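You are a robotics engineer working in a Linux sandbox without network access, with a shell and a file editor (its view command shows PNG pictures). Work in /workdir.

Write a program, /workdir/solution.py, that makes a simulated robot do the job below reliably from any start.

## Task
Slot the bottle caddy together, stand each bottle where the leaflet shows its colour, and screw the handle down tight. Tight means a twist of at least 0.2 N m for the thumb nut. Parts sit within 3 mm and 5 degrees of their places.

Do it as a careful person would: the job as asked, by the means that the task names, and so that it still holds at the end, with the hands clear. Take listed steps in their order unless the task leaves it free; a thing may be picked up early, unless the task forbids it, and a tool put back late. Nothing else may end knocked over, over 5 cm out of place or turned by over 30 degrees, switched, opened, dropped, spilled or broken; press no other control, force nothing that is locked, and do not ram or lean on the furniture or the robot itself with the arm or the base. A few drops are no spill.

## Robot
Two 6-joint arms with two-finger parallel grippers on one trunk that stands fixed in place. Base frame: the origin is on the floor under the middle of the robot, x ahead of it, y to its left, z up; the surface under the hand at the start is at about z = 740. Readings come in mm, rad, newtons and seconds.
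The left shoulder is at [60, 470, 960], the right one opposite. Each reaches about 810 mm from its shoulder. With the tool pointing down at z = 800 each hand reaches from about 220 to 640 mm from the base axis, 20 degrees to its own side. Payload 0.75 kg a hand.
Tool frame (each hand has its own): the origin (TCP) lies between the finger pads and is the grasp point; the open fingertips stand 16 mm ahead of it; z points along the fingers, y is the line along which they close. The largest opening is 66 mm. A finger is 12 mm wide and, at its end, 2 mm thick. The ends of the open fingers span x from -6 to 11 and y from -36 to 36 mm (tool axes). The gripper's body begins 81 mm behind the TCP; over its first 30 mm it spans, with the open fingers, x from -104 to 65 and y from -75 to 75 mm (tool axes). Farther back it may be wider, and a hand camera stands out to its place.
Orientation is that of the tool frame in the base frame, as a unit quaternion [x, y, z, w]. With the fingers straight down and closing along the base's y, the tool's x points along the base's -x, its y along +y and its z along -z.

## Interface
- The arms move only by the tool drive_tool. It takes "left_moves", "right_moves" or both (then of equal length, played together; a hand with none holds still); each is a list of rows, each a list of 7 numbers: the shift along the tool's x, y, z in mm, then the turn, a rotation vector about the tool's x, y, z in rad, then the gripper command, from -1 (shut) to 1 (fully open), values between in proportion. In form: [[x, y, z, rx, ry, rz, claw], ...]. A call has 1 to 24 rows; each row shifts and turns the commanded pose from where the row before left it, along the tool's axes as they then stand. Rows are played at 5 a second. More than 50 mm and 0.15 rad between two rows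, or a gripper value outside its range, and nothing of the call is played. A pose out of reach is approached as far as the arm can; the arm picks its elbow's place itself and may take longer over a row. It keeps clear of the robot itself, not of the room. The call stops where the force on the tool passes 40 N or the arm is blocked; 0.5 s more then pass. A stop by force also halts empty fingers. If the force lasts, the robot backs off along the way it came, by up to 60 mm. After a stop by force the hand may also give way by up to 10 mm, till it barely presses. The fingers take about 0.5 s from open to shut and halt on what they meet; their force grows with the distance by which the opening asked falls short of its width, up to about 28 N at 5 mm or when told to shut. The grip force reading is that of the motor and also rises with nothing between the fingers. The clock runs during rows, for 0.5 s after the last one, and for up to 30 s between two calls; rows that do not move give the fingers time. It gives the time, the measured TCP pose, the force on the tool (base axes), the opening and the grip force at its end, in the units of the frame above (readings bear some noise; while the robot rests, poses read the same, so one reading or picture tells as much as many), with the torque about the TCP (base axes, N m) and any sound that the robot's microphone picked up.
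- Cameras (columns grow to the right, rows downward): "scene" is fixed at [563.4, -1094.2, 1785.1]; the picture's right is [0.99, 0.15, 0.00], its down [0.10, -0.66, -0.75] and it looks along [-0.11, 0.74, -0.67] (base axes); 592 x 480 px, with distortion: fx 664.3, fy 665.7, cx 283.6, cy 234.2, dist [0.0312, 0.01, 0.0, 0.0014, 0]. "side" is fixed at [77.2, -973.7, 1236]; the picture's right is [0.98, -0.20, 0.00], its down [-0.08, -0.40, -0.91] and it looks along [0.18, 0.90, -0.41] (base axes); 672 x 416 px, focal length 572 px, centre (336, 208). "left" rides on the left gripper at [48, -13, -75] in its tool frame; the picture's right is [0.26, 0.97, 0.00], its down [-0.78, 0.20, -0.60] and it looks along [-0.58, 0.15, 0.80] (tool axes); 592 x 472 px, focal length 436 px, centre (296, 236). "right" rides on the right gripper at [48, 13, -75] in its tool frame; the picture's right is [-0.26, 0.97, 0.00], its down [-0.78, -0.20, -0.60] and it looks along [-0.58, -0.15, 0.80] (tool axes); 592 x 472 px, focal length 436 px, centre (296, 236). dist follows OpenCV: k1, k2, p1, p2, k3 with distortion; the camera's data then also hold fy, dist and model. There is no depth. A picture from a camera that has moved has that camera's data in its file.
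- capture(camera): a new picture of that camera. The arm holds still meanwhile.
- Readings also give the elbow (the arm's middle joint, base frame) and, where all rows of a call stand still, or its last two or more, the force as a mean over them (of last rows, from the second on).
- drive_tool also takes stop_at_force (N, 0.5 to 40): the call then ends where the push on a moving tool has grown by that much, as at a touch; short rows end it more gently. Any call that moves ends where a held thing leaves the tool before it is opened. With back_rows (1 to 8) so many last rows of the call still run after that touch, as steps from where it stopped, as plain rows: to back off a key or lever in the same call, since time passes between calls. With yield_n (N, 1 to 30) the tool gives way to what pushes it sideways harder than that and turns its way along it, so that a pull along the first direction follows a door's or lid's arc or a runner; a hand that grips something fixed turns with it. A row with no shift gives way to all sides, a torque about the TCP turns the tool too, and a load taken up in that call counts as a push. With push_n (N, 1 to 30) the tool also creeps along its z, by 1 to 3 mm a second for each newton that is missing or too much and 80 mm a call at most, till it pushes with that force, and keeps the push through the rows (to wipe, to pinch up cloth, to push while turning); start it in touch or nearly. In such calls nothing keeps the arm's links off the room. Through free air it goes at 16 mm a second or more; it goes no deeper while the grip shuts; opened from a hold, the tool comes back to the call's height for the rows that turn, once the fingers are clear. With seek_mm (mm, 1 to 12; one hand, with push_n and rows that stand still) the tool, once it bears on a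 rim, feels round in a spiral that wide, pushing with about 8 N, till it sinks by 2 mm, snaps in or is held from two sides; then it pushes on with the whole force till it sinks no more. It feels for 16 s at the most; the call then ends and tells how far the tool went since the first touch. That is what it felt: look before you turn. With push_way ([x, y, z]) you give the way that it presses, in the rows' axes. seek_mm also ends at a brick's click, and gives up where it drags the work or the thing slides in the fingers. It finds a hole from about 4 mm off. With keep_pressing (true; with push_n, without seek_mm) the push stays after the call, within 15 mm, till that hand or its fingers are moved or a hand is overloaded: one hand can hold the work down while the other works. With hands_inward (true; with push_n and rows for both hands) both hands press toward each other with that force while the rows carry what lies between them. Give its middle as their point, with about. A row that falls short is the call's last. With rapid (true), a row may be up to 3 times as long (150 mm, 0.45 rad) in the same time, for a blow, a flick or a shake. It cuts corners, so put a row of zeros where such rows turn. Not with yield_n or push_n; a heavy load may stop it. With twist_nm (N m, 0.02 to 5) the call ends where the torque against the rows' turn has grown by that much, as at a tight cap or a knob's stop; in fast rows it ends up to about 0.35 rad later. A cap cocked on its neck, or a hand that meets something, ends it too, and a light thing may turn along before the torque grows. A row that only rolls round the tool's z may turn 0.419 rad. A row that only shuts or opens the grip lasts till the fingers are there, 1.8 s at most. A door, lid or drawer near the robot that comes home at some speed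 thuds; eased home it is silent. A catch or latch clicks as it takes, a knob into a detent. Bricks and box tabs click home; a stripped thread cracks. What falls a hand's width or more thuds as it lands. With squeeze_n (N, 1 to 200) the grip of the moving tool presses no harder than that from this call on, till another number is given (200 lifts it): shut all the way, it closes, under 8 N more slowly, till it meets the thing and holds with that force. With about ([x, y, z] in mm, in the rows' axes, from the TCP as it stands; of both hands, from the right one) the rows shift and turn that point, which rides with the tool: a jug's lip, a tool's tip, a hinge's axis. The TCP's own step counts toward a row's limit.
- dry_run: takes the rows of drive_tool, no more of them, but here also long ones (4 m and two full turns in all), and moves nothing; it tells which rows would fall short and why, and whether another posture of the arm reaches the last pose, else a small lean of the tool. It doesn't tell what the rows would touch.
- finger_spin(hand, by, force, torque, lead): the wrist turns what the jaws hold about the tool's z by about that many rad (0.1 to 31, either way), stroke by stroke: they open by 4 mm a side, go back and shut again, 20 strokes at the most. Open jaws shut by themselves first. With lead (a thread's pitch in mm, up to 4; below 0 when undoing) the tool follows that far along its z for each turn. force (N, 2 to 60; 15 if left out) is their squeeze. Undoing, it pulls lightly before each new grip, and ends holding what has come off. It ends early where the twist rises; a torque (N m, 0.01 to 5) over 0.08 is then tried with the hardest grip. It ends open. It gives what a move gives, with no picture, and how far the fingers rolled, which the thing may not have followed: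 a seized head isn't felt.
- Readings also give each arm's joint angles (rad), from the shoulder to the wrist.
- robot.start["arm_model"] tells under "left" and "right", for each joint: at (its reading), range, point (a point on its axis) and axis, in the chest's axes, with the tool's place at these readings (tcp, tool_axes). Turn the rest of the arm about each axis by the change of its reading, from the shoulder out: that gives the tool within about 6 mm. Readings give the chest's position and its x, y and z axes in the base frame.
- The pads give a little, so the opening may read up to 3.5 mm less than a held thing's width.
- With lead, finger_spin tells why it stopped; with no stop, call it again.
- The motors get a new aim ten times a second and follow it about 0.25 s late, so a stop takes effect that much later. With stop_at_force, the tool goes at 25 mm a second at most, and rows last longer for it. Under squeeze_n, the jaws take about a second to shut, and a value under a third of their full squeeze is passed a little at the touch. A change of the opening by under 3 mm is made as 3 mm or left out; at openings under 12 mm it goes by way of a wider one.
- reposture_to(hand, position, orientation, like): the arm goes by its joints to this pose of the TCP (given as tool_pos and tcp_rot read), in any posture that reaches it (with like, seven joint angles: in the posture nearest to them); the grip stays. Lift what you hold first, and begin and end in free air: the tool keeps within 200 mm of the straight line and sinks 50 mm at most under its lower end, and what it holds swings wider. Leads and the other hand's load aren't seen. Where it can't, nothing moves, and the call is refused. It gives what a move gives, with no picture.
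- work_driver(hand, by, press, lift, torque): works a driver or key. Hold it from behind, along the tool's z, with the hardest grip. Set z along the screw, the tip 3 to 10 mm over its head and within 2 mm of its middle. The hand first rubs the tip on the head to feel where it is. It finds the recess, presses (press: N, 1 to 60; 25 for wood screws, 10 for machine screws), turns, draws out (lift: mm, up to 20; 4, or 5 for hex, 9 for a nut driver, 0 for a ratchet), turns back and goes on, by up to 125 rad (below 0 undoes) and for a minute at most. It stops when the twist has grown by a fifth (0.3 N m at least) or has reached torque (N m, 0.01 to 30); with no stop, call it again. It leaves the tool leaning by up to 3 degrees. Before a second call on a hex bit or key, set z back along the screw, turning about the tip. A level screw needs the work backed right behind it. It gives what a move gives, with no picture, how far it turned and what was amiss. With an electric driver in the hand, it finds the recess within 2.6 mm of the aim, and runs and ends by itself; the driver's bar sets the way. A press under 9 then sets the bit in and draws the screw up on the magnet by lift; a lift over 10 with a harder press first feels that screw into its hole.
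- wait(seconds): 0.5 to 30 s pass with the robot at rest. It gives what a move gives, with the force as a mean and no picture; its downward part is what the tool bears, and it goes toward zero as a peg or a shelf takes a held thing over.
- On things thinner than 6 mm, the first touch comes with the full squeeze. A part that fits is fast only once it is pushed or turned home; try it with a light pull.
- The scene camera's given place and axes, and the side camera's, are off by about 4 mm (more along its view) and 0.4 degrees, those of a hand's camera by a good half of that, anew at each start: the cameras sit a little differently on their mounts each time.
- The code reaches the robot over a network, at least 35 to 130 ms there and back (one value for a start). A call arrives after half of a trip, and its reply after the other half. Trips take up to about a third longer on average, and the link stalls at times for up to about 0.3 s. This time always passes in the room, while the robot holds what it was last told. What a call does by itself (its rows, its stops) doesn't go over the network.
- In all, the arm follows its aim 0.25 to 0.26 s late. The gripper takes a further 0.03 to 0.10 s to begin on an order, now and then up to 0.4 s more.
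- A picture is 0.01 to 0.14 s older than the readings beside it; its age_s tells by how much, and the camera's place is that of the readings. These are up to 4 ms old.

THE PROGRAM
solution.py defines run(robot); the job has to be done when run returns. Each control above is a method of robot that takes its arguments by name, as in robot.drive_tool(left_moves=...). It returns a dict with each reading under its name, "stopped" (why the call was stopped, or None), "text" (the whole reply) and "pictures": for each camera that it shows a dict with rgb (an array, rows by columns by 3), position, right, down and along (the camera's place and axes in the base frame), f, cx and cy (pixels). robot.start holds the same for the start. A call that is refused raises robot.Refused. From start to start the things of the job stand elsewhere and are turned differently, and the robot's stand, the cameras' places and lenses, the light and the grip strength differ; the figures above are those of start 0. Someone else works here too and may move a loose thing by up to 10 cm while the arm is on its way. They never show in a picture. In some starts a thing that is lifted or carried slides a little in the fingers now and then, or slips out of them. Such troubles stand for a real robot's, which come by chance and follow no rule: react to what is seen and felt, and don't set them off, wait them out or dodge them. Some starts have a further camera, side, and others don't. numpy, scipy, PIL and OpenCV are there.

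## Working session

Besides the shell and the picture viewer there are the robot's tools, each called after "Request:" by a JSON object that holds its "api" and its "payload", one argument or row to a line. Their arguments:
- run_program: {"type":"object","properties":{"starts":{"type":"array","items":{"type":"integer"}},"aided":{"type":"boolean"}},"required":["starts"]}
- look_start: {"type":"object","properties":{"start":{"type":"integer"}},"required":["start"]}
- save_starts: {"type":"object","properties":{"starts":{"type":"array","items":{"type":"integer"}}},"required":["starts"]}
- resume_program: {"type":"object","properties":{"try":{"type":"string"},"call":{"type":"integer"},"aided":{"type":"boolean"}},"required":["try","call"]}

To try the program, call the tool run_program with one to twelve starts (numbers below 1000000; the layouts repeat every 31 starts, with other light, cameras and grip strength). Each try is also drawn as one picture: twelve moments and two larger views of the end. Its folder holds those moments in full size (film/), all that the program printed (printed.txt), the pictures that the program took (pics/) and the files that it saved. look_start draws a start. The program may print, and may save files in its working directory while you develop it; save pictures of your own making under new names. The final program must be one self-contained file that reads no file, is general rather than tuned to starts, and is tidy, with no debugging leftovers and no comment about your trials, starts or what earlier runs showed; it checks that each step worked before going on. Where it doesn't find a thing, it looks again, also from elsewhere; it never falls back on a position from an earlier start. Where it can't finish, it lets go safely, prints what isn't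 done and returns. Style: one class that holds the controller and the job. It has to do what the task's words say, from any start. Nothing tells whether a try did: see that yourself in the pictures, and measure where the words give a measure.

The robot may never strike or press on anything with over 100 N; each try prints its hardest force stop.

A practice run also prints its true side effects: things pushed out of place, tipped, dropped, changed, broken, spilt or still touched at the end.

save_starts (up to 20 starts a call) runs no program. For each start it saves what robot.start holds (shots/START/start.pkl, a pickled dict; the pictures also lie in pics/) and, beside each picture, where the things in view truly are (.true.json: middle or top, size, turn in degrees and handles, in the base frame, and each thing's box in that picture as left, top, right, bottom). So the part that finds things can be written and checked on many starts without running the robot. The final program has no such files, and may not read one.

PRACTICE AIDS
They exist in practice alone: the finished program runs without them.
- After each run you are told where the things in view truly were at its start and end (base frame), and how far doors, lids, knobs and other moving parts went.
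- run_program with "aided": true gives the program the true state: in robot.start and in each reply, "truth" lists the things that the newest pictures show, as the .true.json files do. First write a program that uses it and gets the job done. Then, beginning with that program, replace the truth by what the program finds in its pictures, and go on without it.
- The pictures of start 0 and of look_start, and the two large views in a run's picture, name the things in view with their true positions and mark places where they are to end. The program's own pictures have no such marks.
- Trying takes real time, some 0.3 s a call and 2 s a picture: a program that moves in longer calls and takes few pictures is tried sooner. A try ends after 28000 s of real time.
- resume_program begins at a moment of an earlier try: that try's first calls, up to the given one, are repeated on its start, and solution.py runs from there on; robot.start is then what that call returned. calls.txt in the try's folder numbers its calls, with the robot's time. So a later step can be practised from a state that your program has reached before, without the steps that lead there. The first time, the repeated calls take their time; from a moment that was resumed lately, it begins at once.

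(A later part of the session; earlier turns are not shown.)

View /workdir/view/a.png

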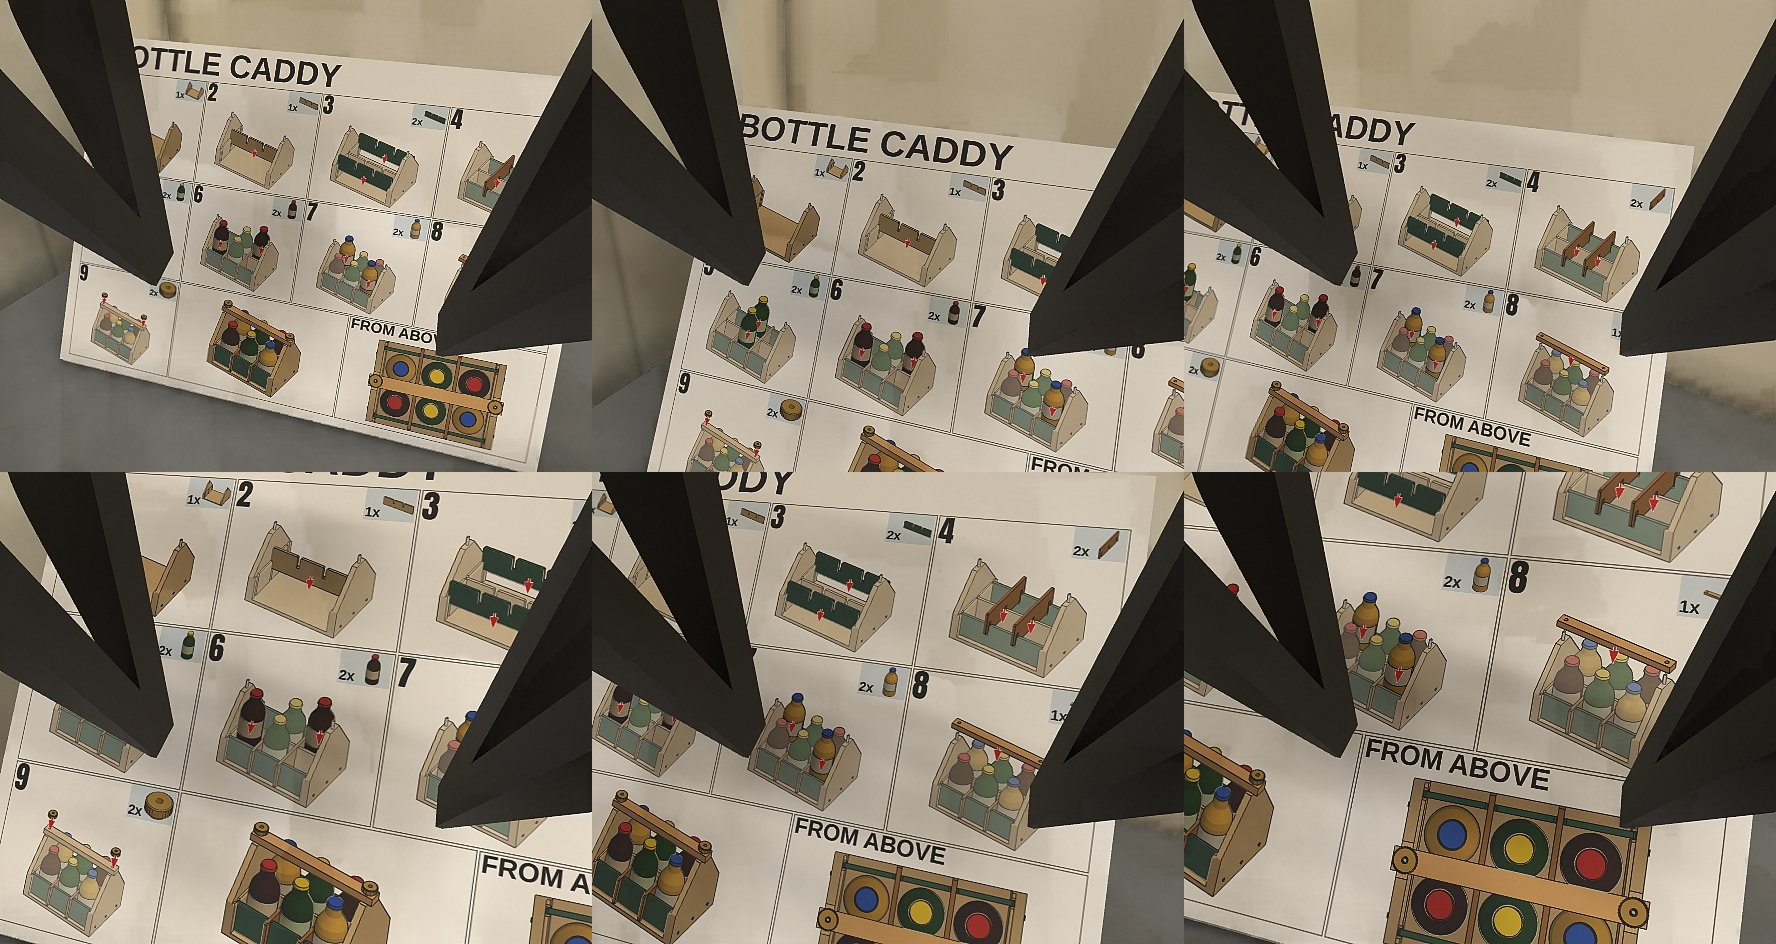

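View /workdir/view/b.png

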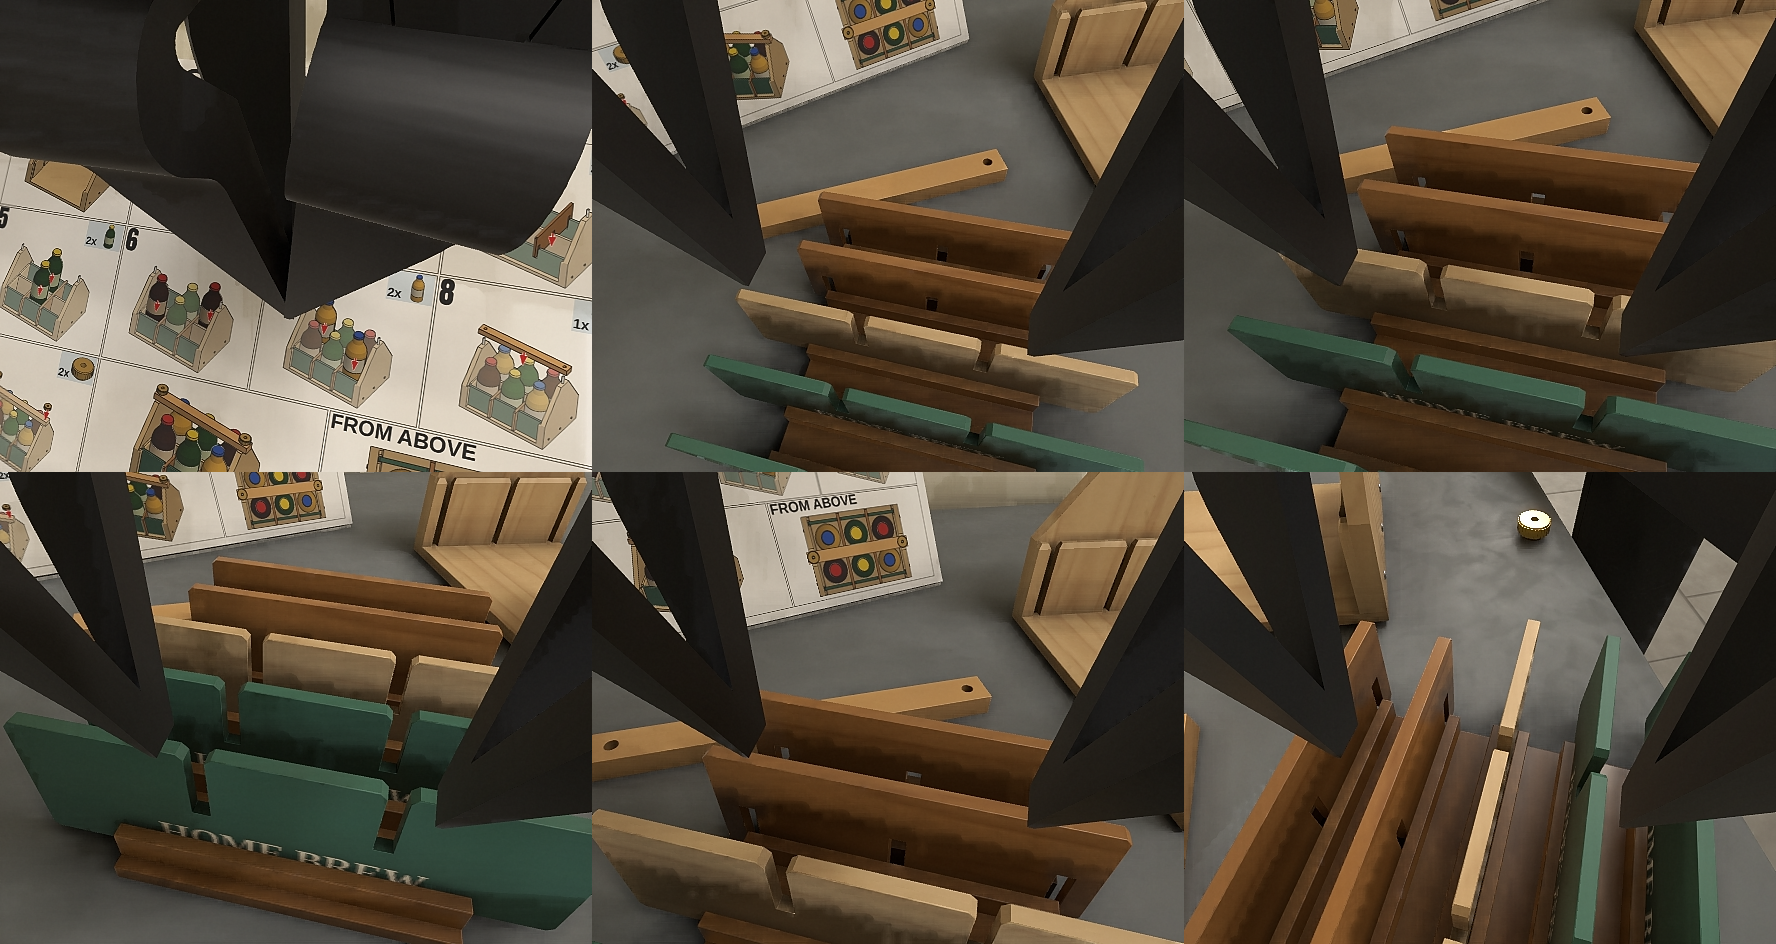

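```bash
mkdir -p /workdir/dev && cd /workdir && cat > /tmp/k.py <<'E'
import pickle,numpy as np,json,glob
from scipy.spatial.transform import Rotation as Rot
s=pickle.load(open('shots/0/start.pkl','rb'))
L=pickle.load(open('runs/004_start0/log.pkl','rb'))
def fk(m,q):
    T=np.eye(4);T[:3,:3]=np.array(m['tool_axes']).T;T[:3,3]=m['tcp']
    for j in reversed(range(7)):
        a=np.array(m['axis'][j])
        if not a.any(): continue
        R=Rot.from_rotvec(a/np.linalg.norm(a)*(q[j]-m['at'][j])).as_matrix();p=np.array(m['point'][j])
        M=np.eye(4);M[:3,:3]=R;M[:3,3]=p-R@p
        T=M@T
    return T
np.set_printoptions(precision=3,suppress=True,linewidth=160)
for h in ('left','right'):
    m=s['arm_model'][h]
    # zero pose points
    for j in range(7):
        mm=dict(m);mm['tcp']=m['point'][j]
        q=np.array(m['at']);q[:j]=0
        print(h,j,fk(mm,q)[:3,3])
    print(fk(m,np.zeros(7)))
for h,r,c in L:
    T=fk(s['arm_model'][h],r[h+'_joint angles'])
    R=Rot.from_quat(r[h+'_tcp_rot']).as_matrix()
    Rc=np.array([c['right'],c['down'],c['along']]).T
    print(h,T[:3,3]+r['chest position']-r[h+'_tool_pos'],np.degrees(Rot.from_matrix(T[:3,:3]@R.T).as_rotvec()), R.T@(c['position']-np.array(r[h+'_tool_pos'])), (R.T@Rc).T.ravel(),c['f'])
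for st in range(8):
    s=pickle.load(open(f'shots/{st}/start.pkl','rb'))
    for h in ('left','right'):
        c=s['pictures'][h];R=Rot.from_quat(s[h+'_tcp_rot']).as_matrix();Rc=np.array([c['right'],c['down'],c['along']]).T
        print(st,h,R.T@(c['position']-np.array(s[h+'_tool_pos'])), (R.T@Rc).T.ravel(),c['f'],c['rgb'].shape,c.get('dist'))
for st in range(40):
    s=pickle.load(open(f'shots/{st}/start.pkl','rb'))
    print(st,[(k,c['rgb'].shape[:2],c['f'],c.get('model')) for k,c in s['pictures'].items()])
E
python3 /tmp/k.py
```

```text
left 0 [ 60. 470. -48.]
left 1 [ 60. 470.   0.]
left 2 [ 60. 470.   0.]
left 3 [119.55  469.993 299.974]
left 4 [119.471 470.026 499.921]
left 5 [119.492 470.048 599.957]
left 6 [119.476 470.039 704.671]
[[  1.      0.001  -0.001 119.373]
 [ -0.001   1.      0.    470.056]
 [  0.001  -0.      1.    799.683]
 [  0.      0.      0.      1.   ]]
right 0 [  60.  -470.   -48.1]
right 1 [  60. -470.    0.]
right 2 [  60. -470.    0.]
right 3 [ 119.546 -470.054  300.025]
right 4 [ 119.57  -469.987  500.008]
right 5 [ 119.585 -470.033  600.06 ]
right 6 [ 119.605 -470.03   704.773]
[[   1.      -0.001   -0.001  119.524]
 [   0.001    1.      -0.    -469.968]
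 [   0.001    0.       1.     799.784]
 [   0.       0.       0.       1.   ]]
right [0.364 0.52  0.383] [ 0.08  -0.072  0.044] [ 48.348  12.262 -75.48 ] [-0.256  0.967 -0.002 -0.776 -0.207 -0.596 -0.577 -0.151  0.803] 436.2
left [ 0.098  0.17  -0.018] [ 0.02   0.024 -0.041] [ 46.881 -13.469 -74.773] [ 0.254  0.967 -0.001 -0.776  0.204 -0.597 -0.577  0.153  0.802] 436.2
left [0.042 0.268 0.896] [-0.014 -0.078 -0.069] [ 47.096 -13.167 -74.621] [ 0.254  0.967 -0.001 -0.776  0.203 -0.598 -0.578  0.152  0.802] 436.2
left [ 0.166  0.554 -0.301] [-0.013  0.147  0.031] [ 47.109 -13.074 -74.813] [ 0.255  0.967  0.    -0.776  0.205 -0.596 -0.577  0.152  0.803] 436.2
left [-0.09   0.548  0.823] [-0.122  0.058  0.014] [ 47.1   -13.28  -75.133] [ 0.255  0.967 -0.    -0.776  0.205 -0.596 -0.576  0.152  0.803] 436.2
left [-0.079  0.96  -0.186] [0.005 0.086 0.013] [ 47.423 -13.142 -74.748] [ 0.254  0.967  0.001 -0.776  0.204 -0.596 -0.577  0.151  0.803] 436.2
left [-0.317  0.235  0.265] [-0.102  0.042  0.035] [ 46.769 -13.357 -75.503] [ 0.257  0.967  0.002 -0.774  0.206 -0.598 -0.578  0.152  0.801] 436.2
left [-0.125  0.617  0.506] [-0.062  0.127  0.081] [ 46.761 -13.429 -75.021] [ 0.256  0.967  0.001 -0.776  0.205 -0.597 -0.577  0.152  0.802] 436.2
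left [-0.623  0.01  -0.397] [-0.018  0.11   0.026] [ 47.608 -13.328 -74.871] [ 0.256  0.967 -0.    -0.776  0.205 -0.597 -0.576  0.153  0.803] 436.2
left [0.128 0.257 0.253] [-0.072  0.061  0.008] [ 47.397 -13.438 -75.044] [ 0.256  0.967 -0.001 -0.777  0.205 -0.595 -0.575  0.153  0.804] 436.2
left [0.318 0.052 0.146] [ 0.036 -0.053  0.02 ] [ 47.411 -13.173 -74.353] [ 0.251  0.968 -0.002 -0.778  0.2   -0.596 -0.577  0.151  0.803] 436.2
left [-0.289  0.124 -0.085] [-0.073  0.046 -0.003] [ 47.698 -13.305 -74.427] [ 0.256  0.967  0.    -0.775  0.205 -0.598 -0.578  0.153  0.802] 436.2
left [0.342 0.363 0.4  ] [ 0.037 -0.108  0.042] [ 47.508 -13.913 -74.907] [ 0.257  0.966 -0.001 -0.775  0.206 -0.598 -0.577  0.154  0.802] 436.2
left [0.249 0.096 0.242] [ 0.065 -0.05  -0.14 ] [ 46.598 -13.229 -74.946] [ 0.254  0.967 -0.002 -0.777  0.203 -0.596 -0.576  0.153  0.803] 436.2
left [-0.78   0.25  -0.156] [ 0.024  0.026 -0.005] [ 47.074 -13.566 -75.157] [ 0.254  0.967 -0.    -0.778  0.205 -0.594 -0.575  0.151  0.804] 436.2
left [0.144 0.222 0.495] [-0.013 -0.036 -0.075] [ 47.045 -13.393 -74.887] [ 0.255  0.967 -0.    -0.776  0.205 -0.597 -0.577  0.152  0.802] 436.2
left [-0.001  0.005  0.494] [ 0.013 -0.075  0.022] [ 47.087 -13.354 -74.775] [ 0.256  0.967  0.001 -0.776  0.206 -0.596 -0.576  0.152  0.803] 436.2
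left [0.355 0.287 0.194] [-0.075 -0.096  0.047] [ 46.924 -13.391 -74.65 ] [ 0.255  0.967  0.001 -0.776  0.205 -0.596 -0.577  0.152  0.803] 436.2
left [ 0.185 -0.452  0.229] [-0.074 -0.071 -0.079] [ 47.133 -13.307 -75.198] [ 0.257  0.967 -0.002 -0.776  0.205 -0.596 -0.576  0.154  0.803] 436.2
left [-0.089 -0.043  0.435] [-0.095  0.058 -0.079] [ 47.194 -13.454 -74.478] [ 0.255  0.967  0.001 -0.776  0.205 -0.597 -0.577  0.151  0.803] 436.2
left [0.442 0.098 0.506] [-0.166 -0.146 -0.051] [ 47.469 -13.482 -74.66 ] [ 0.254  0.967 -0.002 -0.776  0.203 -0.597 -0.577  0.153  0.802] 436.2
left [0.024 0.227 0.123] [-0.119 -0.041 -0.051] [ 47.509 -13.389 -74.759] [ 0.254  0.967 -0.002 -0.776  0.203 -0.597 -0.577  0.153  0.802] 436.2
left [-0.003  0.216  0.355] [-0.006  0.003 -0.025] [ 47.369 -13.07  -74.654] [ 0.254  0.967  0.001 -0.776  0.204 -0.597 -0.577  0.151  0.802] 436.2
left [-0.284  0.467  0.156] [0.083 0.014 0.031] [ 47.092 -13.398 -74.9  ] [ 0.257  0.966 -0.001 -0.777  0.206 -0.595 -0.575  0.153  0.804] 436.2
left [ 0.025 -0.467  0.633] [-0.02  -0.164 -0.155] [ 47.181 -12.968 -75.381] [ 0.255  0.967 -0.    -0.776  0.205 -0.596 -0.576  0.152  0.803] 436.2
right [-0.261  0.685  1.249] [ 0.05  -0.089  0.094] [ 47.957  12.609 -75.915] [-0.257  0.967 -0.001 -0.775 -0.206 -0.597 -0.577 -0.152  0.802] 436.2
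right [0.127 0.348 0.375] [ 0.014  0.006 -0.016] [ 47.956  12.14  -75.493] [-0.256  0.967 -0.    -0.775 -0.205 -0.598 -0.578 -0.153  0.801] 436.2
right [-0.2    0.403 -0.069] [ 0.012  0.075 -0.058] [ 48.453  12.151 -75.095] [-0.257  0.966 -0.001 -0.776 -0.207 -0.596 -0.576 -0.152  0.803] 436.2
0 left [ 47.123 -13.393 -74.898] [ 0.255  0.967 -0.002 -0.776  0.203 -0.597 -0.577  0.154  0.802] 436.2 (472, 592, 3) None
0 right [ 48.207  11.884 -75.468] [-0.256  0.967 -0.001 -0.775 -0.206 -0.597 -0.578 -0.153  0.802] 436.2 (472, 592, 3) None
1 left [ 47.025 -13.292 -74.857] [ 0.256  0.967 -0.001 -0.776  0.205 -0.596 -0.576  0.153  0.803] 436.2 (472, 592, 3) None
1 right [ 48.059  12.12  -75.697] [-0.258  0.966  0.    -0.776 -0.207 -0.595 -0.575 -0.154  0.803] 436.2 (472, 592, 3) None
2 left [ 47.226 -13.393 -74.9  ] [ 0.256  0.967  0.003 -0.775  0.207 -0.597 -0.578  0.151  0.802] 436.2 (472, 592, 3) None
2 right [ 48.358  11.885 -75.372] [-0.256  0.967  0.002 -0.775 -0.204 -0.598 -0.577 -0.155  0.802] 436.2 (472, 592, 3) None
3 left [ 47.257 -13.1   -75.146] [ 0.256  0.967  0.001 -0.775  0.206 -0.598 -0.578  0.152  0.802] 436.2 (472, 592, 3) None
3 right [ 48.257  11.879 -75.714] [-0.257  0.967 -0.    -0.776 -0.206 -0.597 -0.577 -0.153  0.802] 436.2 (472, 592, 3) None
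4 left [ 47.1   -13.3   -74.749] [ 0.256  0.967 -0.001 -0.776  0.205 -0.597 -0.577  0.153  0.802] 436.2 (472, 592, 3) None
4 right [ 48.081  11.875 -75.71 ] [-0.256  0.967 -0.001 -0.777 -0.207 -0.595 -0.575 -0.152  0.804] 436.2 (472, 592, 3) None
5 left [ 47.147 -13.086 -74.986] [ 0.256  0.967 -0.002 -0.777  0.204 -0.595 -0.575  0.154  0.804] 436.2 (472, 592, 3) None
5 right [ 48.232  12.277 -75.767] [-0.257  0.966 -0.001 -0.776 -0.207 -0.596 -0.576 -0.153  0.803] 436.2 (472, 592, 3) None
6 left [ 47.248 -13.432 -75.318] [ 0.257  0.966 -0.001 -0.777  0.206 -0.594 -0.574  0.153  0.804] 436.2 (472, 592, 3) None
6 right [ 47.96   12.032 -75.553] [-0.255  0.967  0.001 -0.778 -0.205 -0.594 -0.574 -0.152  0.805] 436.2 (472, 592, 3) None
7 left [ 47.297 -13.536 -74.883] [ 0.256  0.967 -0.    -0.776  0.205 -0.596 -0.576  0.153  0.803] 436.2 (472, 592, 3) None
7 right [ 48.106  12.232 -75.5  ] [-0.256  0.967  0.001 -0.776 -0.205 -0.596 -0.576 -0.154  0.803] 436.2 (472, 592, 3) None
0 [('scene', (480, 592), 664.3, 'radial'), ('right', (472, 592), 436.2, None), ('left', (472, 592), 436.2, None), ('side', (416, 672), 571.5, None)]
1 [('scene', (480, 592), 607.6, 'radial'), ('right', (472, 592), 436.2, None), ('left', (472, 592), 436.2, None), ('side', (416, 672), 562.2, None)]
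2 [('scene', (480, 592), 450.2, 'radial'), ('right', (472, 592), 436.2, None), ('left', (472, 592), 436.2, None), ('side', (416, 672), 538.8, None)]
3 [('scene', (480, 592), 664.3, 'radial'), ('right', (472, 592), 436.2, None), ('left', (472, 592), 436.2, None), ('side', (416, 672), 571.5, None)]
4 [('scene', (480, 592), 498.7, 'radial'), ('right', (472, 592), 436.2, None), ('left', (472, 592), 436.2, None), ('side', (416, 672), 571.5, None)]
5 [('scene', (480, 592), 498.7, 'radial'), ('right', (472, 592), 436.2, None), ('left', (472, 592), 436.2, None), ('side', (416, 672), 571.5, None)]
6 [('scene', (480, 592), 529.1, 'radial'), ('right', (472, 592), 436.2, None), ('left', (472, 592), 436.2, None), ('side', (416, 672), 539.1, None)]
7 [('scene', (480, 592), 447.0, 'radial'), ('right', (472, 592), 436.2, None), ('left', (472, 592), 436.2, None), ('side', (416, 672), 571.5, None)]
8 [('scene', (480, 592), 664.3, 'radial'), ('right', (472, 592), 436.2, None), ('left', (472, 592), 436.2, None), ('side', (416, 672), 571.5, None)]
9 [('scene', (480, 592), 664.3, 'radial'), ('right', (472, 592), 436.2, None), ('left', (472, 592), 436.2, None), ('side', (416, 672), 556.0, None)]
10 [('scene', (480, 592), 505.8, 'radial'), ('right', (472, 592), 436.2, None), ('left', (472, 592), 436.2, None), ('side', (416, 672), 571.5, None)]
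11 [('scene', (480, 592), 557.8, 'radial'), ('right', (472, 592), 436.2, None), ('left', (472, 592), 436.2, None), ('side', (416, 672), 571.5, None)]
12 [('scene', (480, 592), 664.3, 'radial'), ('right', (472, 592), 436.2, None), ('left', (472, 592), 436.2, None), ('side', (416, 672), 515.0, None)]
13 [('scene', (480, 592), 465.9, 'radial'), ('right', (472, 592), 436.2, None), ('left', (472, 592), 436.2, None), ('side', (416, 672), 571.5, None)]
14 [('scene', (480, 592), 438.2, 'radial'), ('right', (472, 592), 436.2, None), ('left', (472, 592), 436.2, None), ('side', (416, 672), 571.5, None)]
15 [('scene', (480, 592), 494.2, 'radial'), ('right', (472, 592), 436.2, None), ('left', (472, 592), 436.2, None), ('side', (416, 672), 485.8, None)]
16 [('scene', (480, 592), 447.7, 'radial'), ('right', (472, 592), 436.2, None), ('left', (472, 592), 436.2, None), ('side', (416, 672), 571.5, None)]
17 [('scene', (480, 592), 534.8, 'radial'), ('right', (472, 592), 436.2, None), ('left', (472, 592), 436.2, None), ('side', (416, 672), 571.5, None)]
18 [('scene', (480, 592), 543.8, 'radial'), ('right', (472, 592), 436.2, None), ('left', (472, 592), 436.2, None), ('side', (416, 672), 571.5, None)]
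19 [('scene', (480, 592), 664.3, 'radial'), ('right', (472, 592), 436.2, None), ('left', (472, 592), 436.2, None), ('side', (416, 672), 571.5, None)]
20 [('scene', (480, 592), 664.3, 'radial'), ('right', (472, 592), 436.2, None), ('left', (472, 592), 436.2, None), ('side', (416, 672), 543.0, None)]
21 [('scene', (480, 592), 513.6, 'radial'), ('right', (472, 592), 436.2, None), ('left', (472, 592), 436.2, None), ('side', (416, 672), 499.1, None)]
22 [('scene', (480, 592), 408.2, 'radial'), ('right', (472, 592), 436.2, None), ('left', (472, 592), 436.2, None), ('side', (416, 672), 571.5, None)]
23 [('scene', (480, 592), 657.0, 'radial'), ('right', (472, 592), 436.2, None), ('left', (472, 592), 436.2, None), ('side', (416, 672), 571.5, None)]
24 [('scene', (480, 592), 522.1, 'radial'), ('right', (472, 592), 436.2, None), ('left', (472, 592), 436.2, None), ('side', (416, 672), 571.5, None)]
25 [('scene', (480, 592), 551.0, 'radial'), ('right', (472, 592), 436.2, None), ('left', (472, 592), 436.2, None), ('side', (416, 672), 571.5, None)]
26 [('scene', (480, 592), 552.8, 'radial'), ('right', (472, 592), 436.2, None), ('left', (472, 592), 436.2, None), ('side', (416, 672), 571.5, None)]
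27 [('scene', (480, 592), 484.0, 'radial'), ('right', (472, 592), 436.2, None), ('left', (472, 592), 436.2, None), ('side', (416, 672), 534.1, None)]
28 [('scene', (480, 592), 379.0, 'radial'), ('right', (472, 592), 436.2, None), ('left', (472, 592), 436.2, None), ('side', (416, 672), 571.5, None)]
29 [('scene', (480, 592), 662.6, 'radial'), ('right', (472, 592), 436.2, None), ('left', (472, 592), 436.2, None), ('side', (416, 672), 571.5, None)]
30 [('scene', (480, 592), 517.3, 'radial'), ('right', (472, 592), 436.2, None), ('left', (472, 592), 436.2, None), ('side', (416, 672), 556.4, None)]
31 [('scene', (480, 592), 664.3, 'radial'), ('right', (472, 592), 436.2, None), ('left', (472, 592), 436.2, None), ('side', (416, 672), 503.7, None)]
32 [('scene', (480, 592), 664.3, 'radial'), ('right', (472, 592), 436.2, None), ('left', (472, 592), 436.2, None), ('side', (416, 672), 541.2, None)]
33 [('scene', (480, 592), 664.3, 'radial'), ('right', (472, 592), 436.2, None), ('left', (472, 592), 436.2, None), ('side', (416, 672), 571.5, None)]
34 [('scene', (480, 592), 664.3, 'radial'), ('right', (472, 592), 436.2, None), ('left', (472, 592), 436.2, None), ('side', (416, 672), 526.7, None)]
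35 [('scene', (480, 592), 472.8, 'radial'), ('right', (472, 592), 436.2, None), ('left', (472, 592), 436.2, None), ('side', (416, 672), 571.5, None)]
36 [('scene', (480, 592), 664.3, 'radial'), ('right', (472, 592), 436.2, None), ('left', (472, 592), 436.2, None), ('side', (416, 672), 492.1, None)]
37 [('scene', (480, 592), 664.3, 'radial'), ('right', (472, 592), 436.2, None), ('left', (472, 592), 436.2, None), ('side', (416, 672), 571.5, None)]
38 [('scene', (480, 592), 548.9, 'radial'), ('right', (472, 592), 436.2, None), ('left', (472, 592), 436.2, None), ('side', (416, 672), 571.5, None)]
39 [('scene', (480, 592), 664.3, 'radial'), ('right', (472, 592), 436.2, None), ('left', (472, 592), 436.2, None), ('side', (416, 672), 571.5, None)]
```

```bash
cd /workdir/dev && cat > base0.py <<'E'
import numpy as np, pickle, time
from scipy.spatial.transform import Rotation as Rot
np.set_printoptions(precision=2,suppress=True,linewidth=170)
UP=np.hypot(59.55,300.);DL=np.arctan2(59.55,300.);FO=300.;HA=199.7
def Rz(a): c,s=np.cos(a),np.sin(a); return np.array([[c,-s,0],[s,c,0],[0,0,1.]])
def Ry(a): c,s=np.cos(a),np.sin(a); return np.array([[c,0,s],[0,1.,0],[-s,0,c]])
def Rx(a): c,s=np.cos(a),np.sin(a); return np.array([[1.,0,0],[0,c,-s],[0,s,c]])
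def TT(R,p):
    T=np.eye(4);T[:3,:3]=R;T[:3,3]=p;return T
def rv(R): return Rot.from_matrix(R).as_rotvec()
def ex(v): return Rot.from_rotvec(v).as_matrix()
SH={'left':np.array([60,470,960.]),'right':np.array([60,-470,960.])}
def fk(h,q):
    A=Rz(q[0]);a1=q[1]+DL;a2=q[1]+q[2]
    w=A@np.array([UP*np.sin(a1)+FO*np.sin(a2),0,UP*np.cos(a1)+FO*np.cos(a2)])
    R=A@Ry(a2)@Rz(q[3])@Ry(q[4])@Rz(q[5])
    return TT(R,SH[h]+w+HA*R[:,2])
def ik(h,T):
    w=T[:3,3]-HA*T[:3,2]-SH[h]
    c=(w@w-UP**2-FO**2)/(2*UP*FO)
    if c>0.9995: raise ValueError('reach %s %s'%(h,np.linalg.norm(w)))
    b=np.arccos(c);q0=np.arctan2(w[1],w[0])
    a1=np.arctan2(np.hypot(w[0],w[1]),w[2])-np.arctan2(FO*np.sin(b),UP+FO*np.cos(b))
    M=(Rz(q0)@Ry(a1+b)).T@T[:3,:3]
    return np.array([q0,a1-DL,b+DL,np.arctan2(M[1,2],M[0,2]),np.arccos(M[2,2]),np.arctan2(M[2,1],-M[2,0])])
def down(p,yaw,pitch=0,roll=0):
    return TT(Rz(np.radians(yaw))@Ry(-np.radians(pitch))@Rx(np.radians(roll))@np.diag([-1.,1,-1]),p)
def rpose(r,h): return TT(Rot.from_quat(r[h+'_tcp_rot']).as_matrix(),r[h+'_tool_pos'])
def rq(r,h):
    q=np.array(r[h+'_joint angles'])[[0,1,3,4,5,6]]
    return q*(np.array([-1,1,1,-1,1,-1]) if h=='left' else 1)
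class B:
    def __init__(s,robot):
        s.robot=robot;s.r=robot.start
        s.C={h:rpose(s.r,h) for h in SH};s.claw={h:1. for h in SH};s.log=[];s.moves=[]
    def path(s,h,T0,T1,step=40):
        q0,q1=ik(h,T0),ik(h,T1)
        if abs(q1[5])>3.03: raise ValueError('roll')
        ax=np.cross(T0[:3,2],T1[:3,2]);an=np.arctan2(np.linalg.norm(ax),T0[:3,2]@T1[:3,2]);ax=ax/(np.linalg.norm(ax)+1e-12)
        n=int(max(1,np.ceil(np.linalg.norm(T1[:3,3]-T0[:3,3])/step)))
        while True:
            P=[T0]
            for i in range(1,n+1):
                u=i/n
                q=ik(h,TT(ex(ax*an*u)@T0[:3,:3],T0[:3,3]*(1-u)+T1[:3,3]*u));q[5]=q0[5]*(1-u)+q1[5]*u
                P.append(fk(h,q))
            if max(np.linalg.norm(rv(a[:3,:3].T@b[:3,:3])) for a,b in zip(P,P[1:]))<0.145: return P
            n+=1
    def go(s,h,T,claw=None,step=40,hold=0,**kw):
        if claw is not None: s.claw[h]=claw
        P=s.path(h,s.C[h],T,step)
        rows=[[*map(float,a[:3,:3].T@(b[:3,3]-a[:3,3])),*map(float,rv(a[:3,:3].T@b[:3,:3])),s.claw[h]] for a,b in zip(P,P[1:])]
        rows+=[[0,0,0,0,0,0,s.claw[h]]]*hold
        for i in range(0,len(rows),24):
            s.r=s.robot.drive_tool(**{h+'_moves':rows[i:i+24]},**kw)
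        s.C[h]=T
        if s.r['stopped'] or 'out of reach' in s.r['text']: print('!!',s.r['text'])
        s.moves.append((h,T,{k:v for k,v in s.r.items() if k!='pictures'}))
        return s.r
    def grip(s,h,claw,**kw):
        s.claw[h]=claw
        s.r=s.robot.drive_tool(**{h+'_moves':[[0,0,0,0,0,0,claw]]*2},**kw)
        return s.r
    def cap(s,c,tag=''):
        r=s.robot.capture(camera=c)
        s.log.append(dict(cam=c,tag=tag,pic=r['pictures'][c],r={k:v for k,v in s.r.items() if k!='pictures'},C=dict(s.C),truth=r.get('truth')))
    def save(s):
        pickle.dump(s.log,open('log.pkl','wb'));pickle.dump(s.moves,open('moves.pkl','wb'))
E
cat > p1.py <<'E'
def run(robot):
    b=B(robot)
    try: job(b)
    finally: b.save()
def job(b):
    h='left'
    b.go('right',down([300,-400,1080],0))
    c=np.array([442,146,0.])
    def at(x,y,z): return np.array([x,y,z],float)
    for p,yaw,pitch,roll in [((400,250,1050),0,0,0),((442,146,1000),0,0,0),((442,146,1000),-45,0,0),((442,146,1000),-90,0,0),((442,146,900),-90,0,0),((442,146,850),-90,0,0),
        ((442,126,830),-90,0,0),((442,120,870),-90,20,0),((442,100,960),-90,0,0),((442,50,960),-90,-10,0),((442,146,1000),-135,0,0),((442,146,1000),-180,0,0),((442,146,1000),0,0,0),((442,146,1000),45,0,0),((442,146,1000),90,0,0),((442,146,900),90,0,0),((442,166,840),90,0,0),((442,240,960),90,-10,0),((442,146,1000),0,0,0),
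        ((360,146,950),0,0,0),((340,146,860),0,10,0),((340,200,860),0,10,0),((340,200,1000),0,0,0),((420,257,970),0,0,0),((400,257,960),0,20,0),((400,330,1000),-90,0,0),((442,350,900),-90,10,0),((442,350,1000),-90,0,0)]:
        b.go(h,down(p,yaw,pitch,roll),hold=1);b.cap(h,str((p,yaw,pitch)))
    p=at(400,300,1000)
    b.go(h,down(p,-90))
    for ax in (2,0,1):
        for d in [2]*8+[-2]*12+[2]*4:
            p=p.copy();p[ax]+=d
            b.go(h,down(p,-90))
    for a in [1,2,3,4,3,2,1,0,-1,-2]:
        b.go(h,down(p,-90+a*.5))
    for a in [1,2,3,4,3,2,1,0,-1,-2]:
        b.go(h,down(p,-90,a*.5))
    for a in [1,2,3,4,3,2,1,0,-1,-2]:
        b.go(h,down(p,-90,0,a*.5))
E
cat base0.py p1.py > ../solution.py
```

```text
(no output)
```

Request:
{"api": "run_program", "payload": {
  "starts": [1],
  "aided": true
}}

```text
start 1: the program crashed; ended at 16 s after 19 calls; force stops 0; side effects: none; picture: runs/005_start1/film.png
truly, at the start (base frame, mm): caddy frame middle [442.0, 146.0, 834.0], turned -90.0 degrees; side board middle [292.0, 410.0, 779.0], turned -92.0 degrees; side board middle [330.0, 408.0, 779.0], turned -92.0 degrees; middle board middle [368.0, 407.0, 779.0], turned -92.0 degrees; cross board middle [406.0, 406.0, 779.0], turned -92.0 degrees; cross board middle [444.0, 405.0, 779.0], turned -92.0 degrees; bitter stubby bottle middle [448.0, -134.0, 812.0], turned 160.0 degrees; bitter stubby bottle middle [558.0, -200.0, 812.0], turned 99.0 degrees; cider stubby bottle middle [322.0, -235.0, 812.0], turned -107.0 degrees; cider stubby bottle middle [508.0, -352.0, 812.0], turned -96.0 degrees; ginger stubby bottle middle [358.0, -145.0, 812.0], turned 90.0 degrees; ginger stubby bottle middle [329.0, -363.0,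 812.0], turned -166.0 degrees; handle bar middle [562.0, 393.0, 747.0], turned -84.0 degrees; thumb nut middle [602.0, 194.0, 747.0], turned -56.0 degrees; thumb nut middle [276.0, 94.0, 747.0], turned 23.0 degrees; board stand middle [368.0, 407.0, 751.0], turned -92.0 degrees
truly, at the end (base frame, mm): caddy frame middle [442.0, 146.0, 834.0], turned -90.0 degrees; side board middle [292.0, 410.0, 779.0], turned -92.0 degrees; side board middle [330.0, 408.0, 779.0], turned -92.0 degrees; middle board middle [368.0, 407.0, 779.0], turned -92.0 degrees; cross board middle [406.0, 406.0, 779.0], turned -92.0 degrees; cross board middle [444.0, 405.0, 779.0], turned -92.0 degrees; bitter stubby bottle middle [448.0, -134.0, 812.0], turned 160.0 degrees; bitter stubby bottle middle [558.0, -200.0, 812.0], turned 99.0 degrees; cider stubby bottle middle [322.0, -235.0, 812.0], turned -107.0 degrees; cider stubby bottle middle [508.0, -352.0, 812.0], turned -96.0 degrees; ginger stubby bottle middle [358.0, -145.0, 812.0], turned 90.0 degrees; ginger stubby bottle middle [329.0, -363.0, 812.0], turned -166.0 degrees; handle bar middle [562.0, 393.0, 747.0], turned -84.0 degrees; thumb nut middle [602.0, 194.0, 747.0], turned -56.0 degrees; thumb nut middle [276.0, 94.0, 747.0], turned 23.0 degrees; board stand middle [368.0, 407.0, 751.0], turned -92.0 degrees
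Traceback (most recent call last):
  File "solution.py", line 71, in run
    try: job(b)
         ~~~^^^
  File "solution.py", line 81, in job
    b.go(h,down(p,yaw,pitch,roll),hold=1);b.cap(h,str((p,yaw,pitch)))
    ~~~~^^^^^^^^^^^^^^^^^^^^^^^^^^^^^^^^^
  File "solution.py", line 51, in go
    P=s.path(h,s.C[h],T,step)
  File "solution.py", line 37, in path
    q0,q1=ik(h,T0),ik(h,T1)
                   ~~^^^^^^
  File "solution.py", line 21, in ik
    if c>0.9995: raise ValueError('reach %s %s'%(h,np.linalg.norm(w)))
                 ^^^^^^^^^^^^^^^^^^^^^^^^^^^^^^^^^^^^^^^^^^^^^^^^^^^^^
ValueError: reach left 625.5663230283998
```

```bash
cd /workdir/dev && python3 - <<'E'
s=open('p1.py').read()
s=s.replace("        b.go(h,down(p,yaw,pitch,roll),hold=1);b.cap(h,str((p,yaw,pitch)))","        try: b.go(h,down(p,yaw,pitch,roll),hold=1);b.cap(h,str((p,yaw,pitch)))\n        except ValueError as e: print('skip',p,yaw,e)")
s=s.replace("((442,120,870),-90,20,0),((442,100,960),-90,0,0),((442,50,960),-90,-10,0)","((442,120,870),-90,20,0),((442,100,960),-90,0,0),((430,70,960),-90,0,0)")
open('p1.py','w').write(s)
E
cat base0.py p1.py > ../solution.py
```

```text
(no output)
```

Request:
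{"api": "run_program", "payload": {
  "starts": [1],
  "aided": true
}}

```text
start 1: the program ran to its end; ended at 131 s after 160 calls; force stops 0; side effects: none; picture: runs/006_start1/film.png
truly, at the start (base frame, mm): caddy frame middle [442.0, 146.0, 834.0], turned -90.0 degrees; side board middle [292.0, 410.0, 779.0], turned -92.0 degrees; side board middle [330.0, 408.0, 779.0], turned -92.0 degrees; middle board middle [368.0, 407.0, 779.0], turned -92.0 degrees; cross board middle [406.0, 406.0, 779.0], turned -92.0 degrees; cross board middle [444.0, 405.0, 779.0], turned -92.0 degrees; bitter stubby bottle middle [448.0, -134.0, 812.0], turned 160.0 degrees; bitter stubby bottle middle [558.0, -200.0, 812.0], turned 99.0 degrees; cider stubby bottle middle [322.0, -235.0, 812.0], turned -107.0 degrees; cider stubby bottle middle [508.0, -352.0, 812.0], turned -96.0 degrees; ginger stubby bottle middle [358.0, -145.0, 812.0], turned 90.0 degrees; ginger stubby bottle middle [329.0, -363.0, 812.0], turned -166.0 degrees; handle bar middle [562.0, 393.0, 747.0], turned -84.0 degrees; thumb nut middle [602.0, 194.0, 747.0], turned -56.0 degrees; thumb nut middle [276.0, 94.0, 747.0], turned 23.0 degrees; board stand middle [368.0, 407.0, 751.0], turned -92.0 degrees
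truly, at the end (base frame, mm): caddy frame middle [442.0, 146.0, 834.0], turned -90.0 degrees; side board middle [292.0, 410.0, 779.0], turned -92.0 degrees; side board middle [330.0, 408.0, 779.0], turned -92.0 degrees; middle board middle [368.0, 407.0, 779.0], turned -92.0 degrees; cross board middle [406.0, 406.0, 779.0], turned -92.0 degrees; cross board middle [444.0, 405.0, 779.0], turned -92.0 degrees; bitter stubby bottle middle [448.0, -134.0, 812.0], turned 160.0 degrees; bitter stubby bottle middle [558.0, -200.0, 812.0], turned 99.0 degrees; cider stubby bottle middle [322.0, -235.0, 812.0], turned -107.0 degrees; cider stubby bottle middle [508.0, -352.0, 812.0], turned -96.0 degrees; ginger stubby bottle middle [358.0, -145.0, 812.0], turned 90.0 degrees; ginger stubby bottle middle [329.0, -363.0, 812.0], turned -166.0 degrees; handle bar middle [562.0, 393.0, 747.0], turned -84.0 degrees; thumb nut middle [602.0, 194.0, 747.0], turned -56.0 degrees; thumb nut middle [276.0, 94.0, 747.0], turned 23.0 degrees; board stand middle [368.0, 407.0, 751.0], turned -92.0 degrees
```

```bash
cd /workdir; cat > dev/sheet.py <<'E'
import pickle,cv2,numpy as np,sys
L=pickle.load(open(sys.argv[1]+'/log.pkl','rb'))
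idx=eval(sys.argv[2]); n=int(sys.argv[4]) if len(sys.argv)>4 else 3
ims=[]
for i in idx:
    im=L[i]['pic']['rgb'][:,:,::-1].copy()
    if L[i]['cam'] in('left','right'): im=cv2.rotate(im,cv2.ROTATE_180)
    im=cv2.resize(im,(592,472))
    cv2.putText(im,f"{i} {L[i]['tag']}",(5,20),0,0.5,(0,255,255),1); ims.append(im)
while len(ims)%n: ims.append(ims[0]*0)
cv2.imwrite(sys.argv[3],np.vstack([np.hstack(ims[i:i+n]) for i in range(0,len(ims),n)]))
print(len(L))
E
python3 dev/sheet.py runs/006_start1 "[1,3,4,5,6,7,8,9,12]" view/a.png;python3 dev/sheet.py runs/006_start1 "range(19,28)" view/b.png
```

```text
28
28
```

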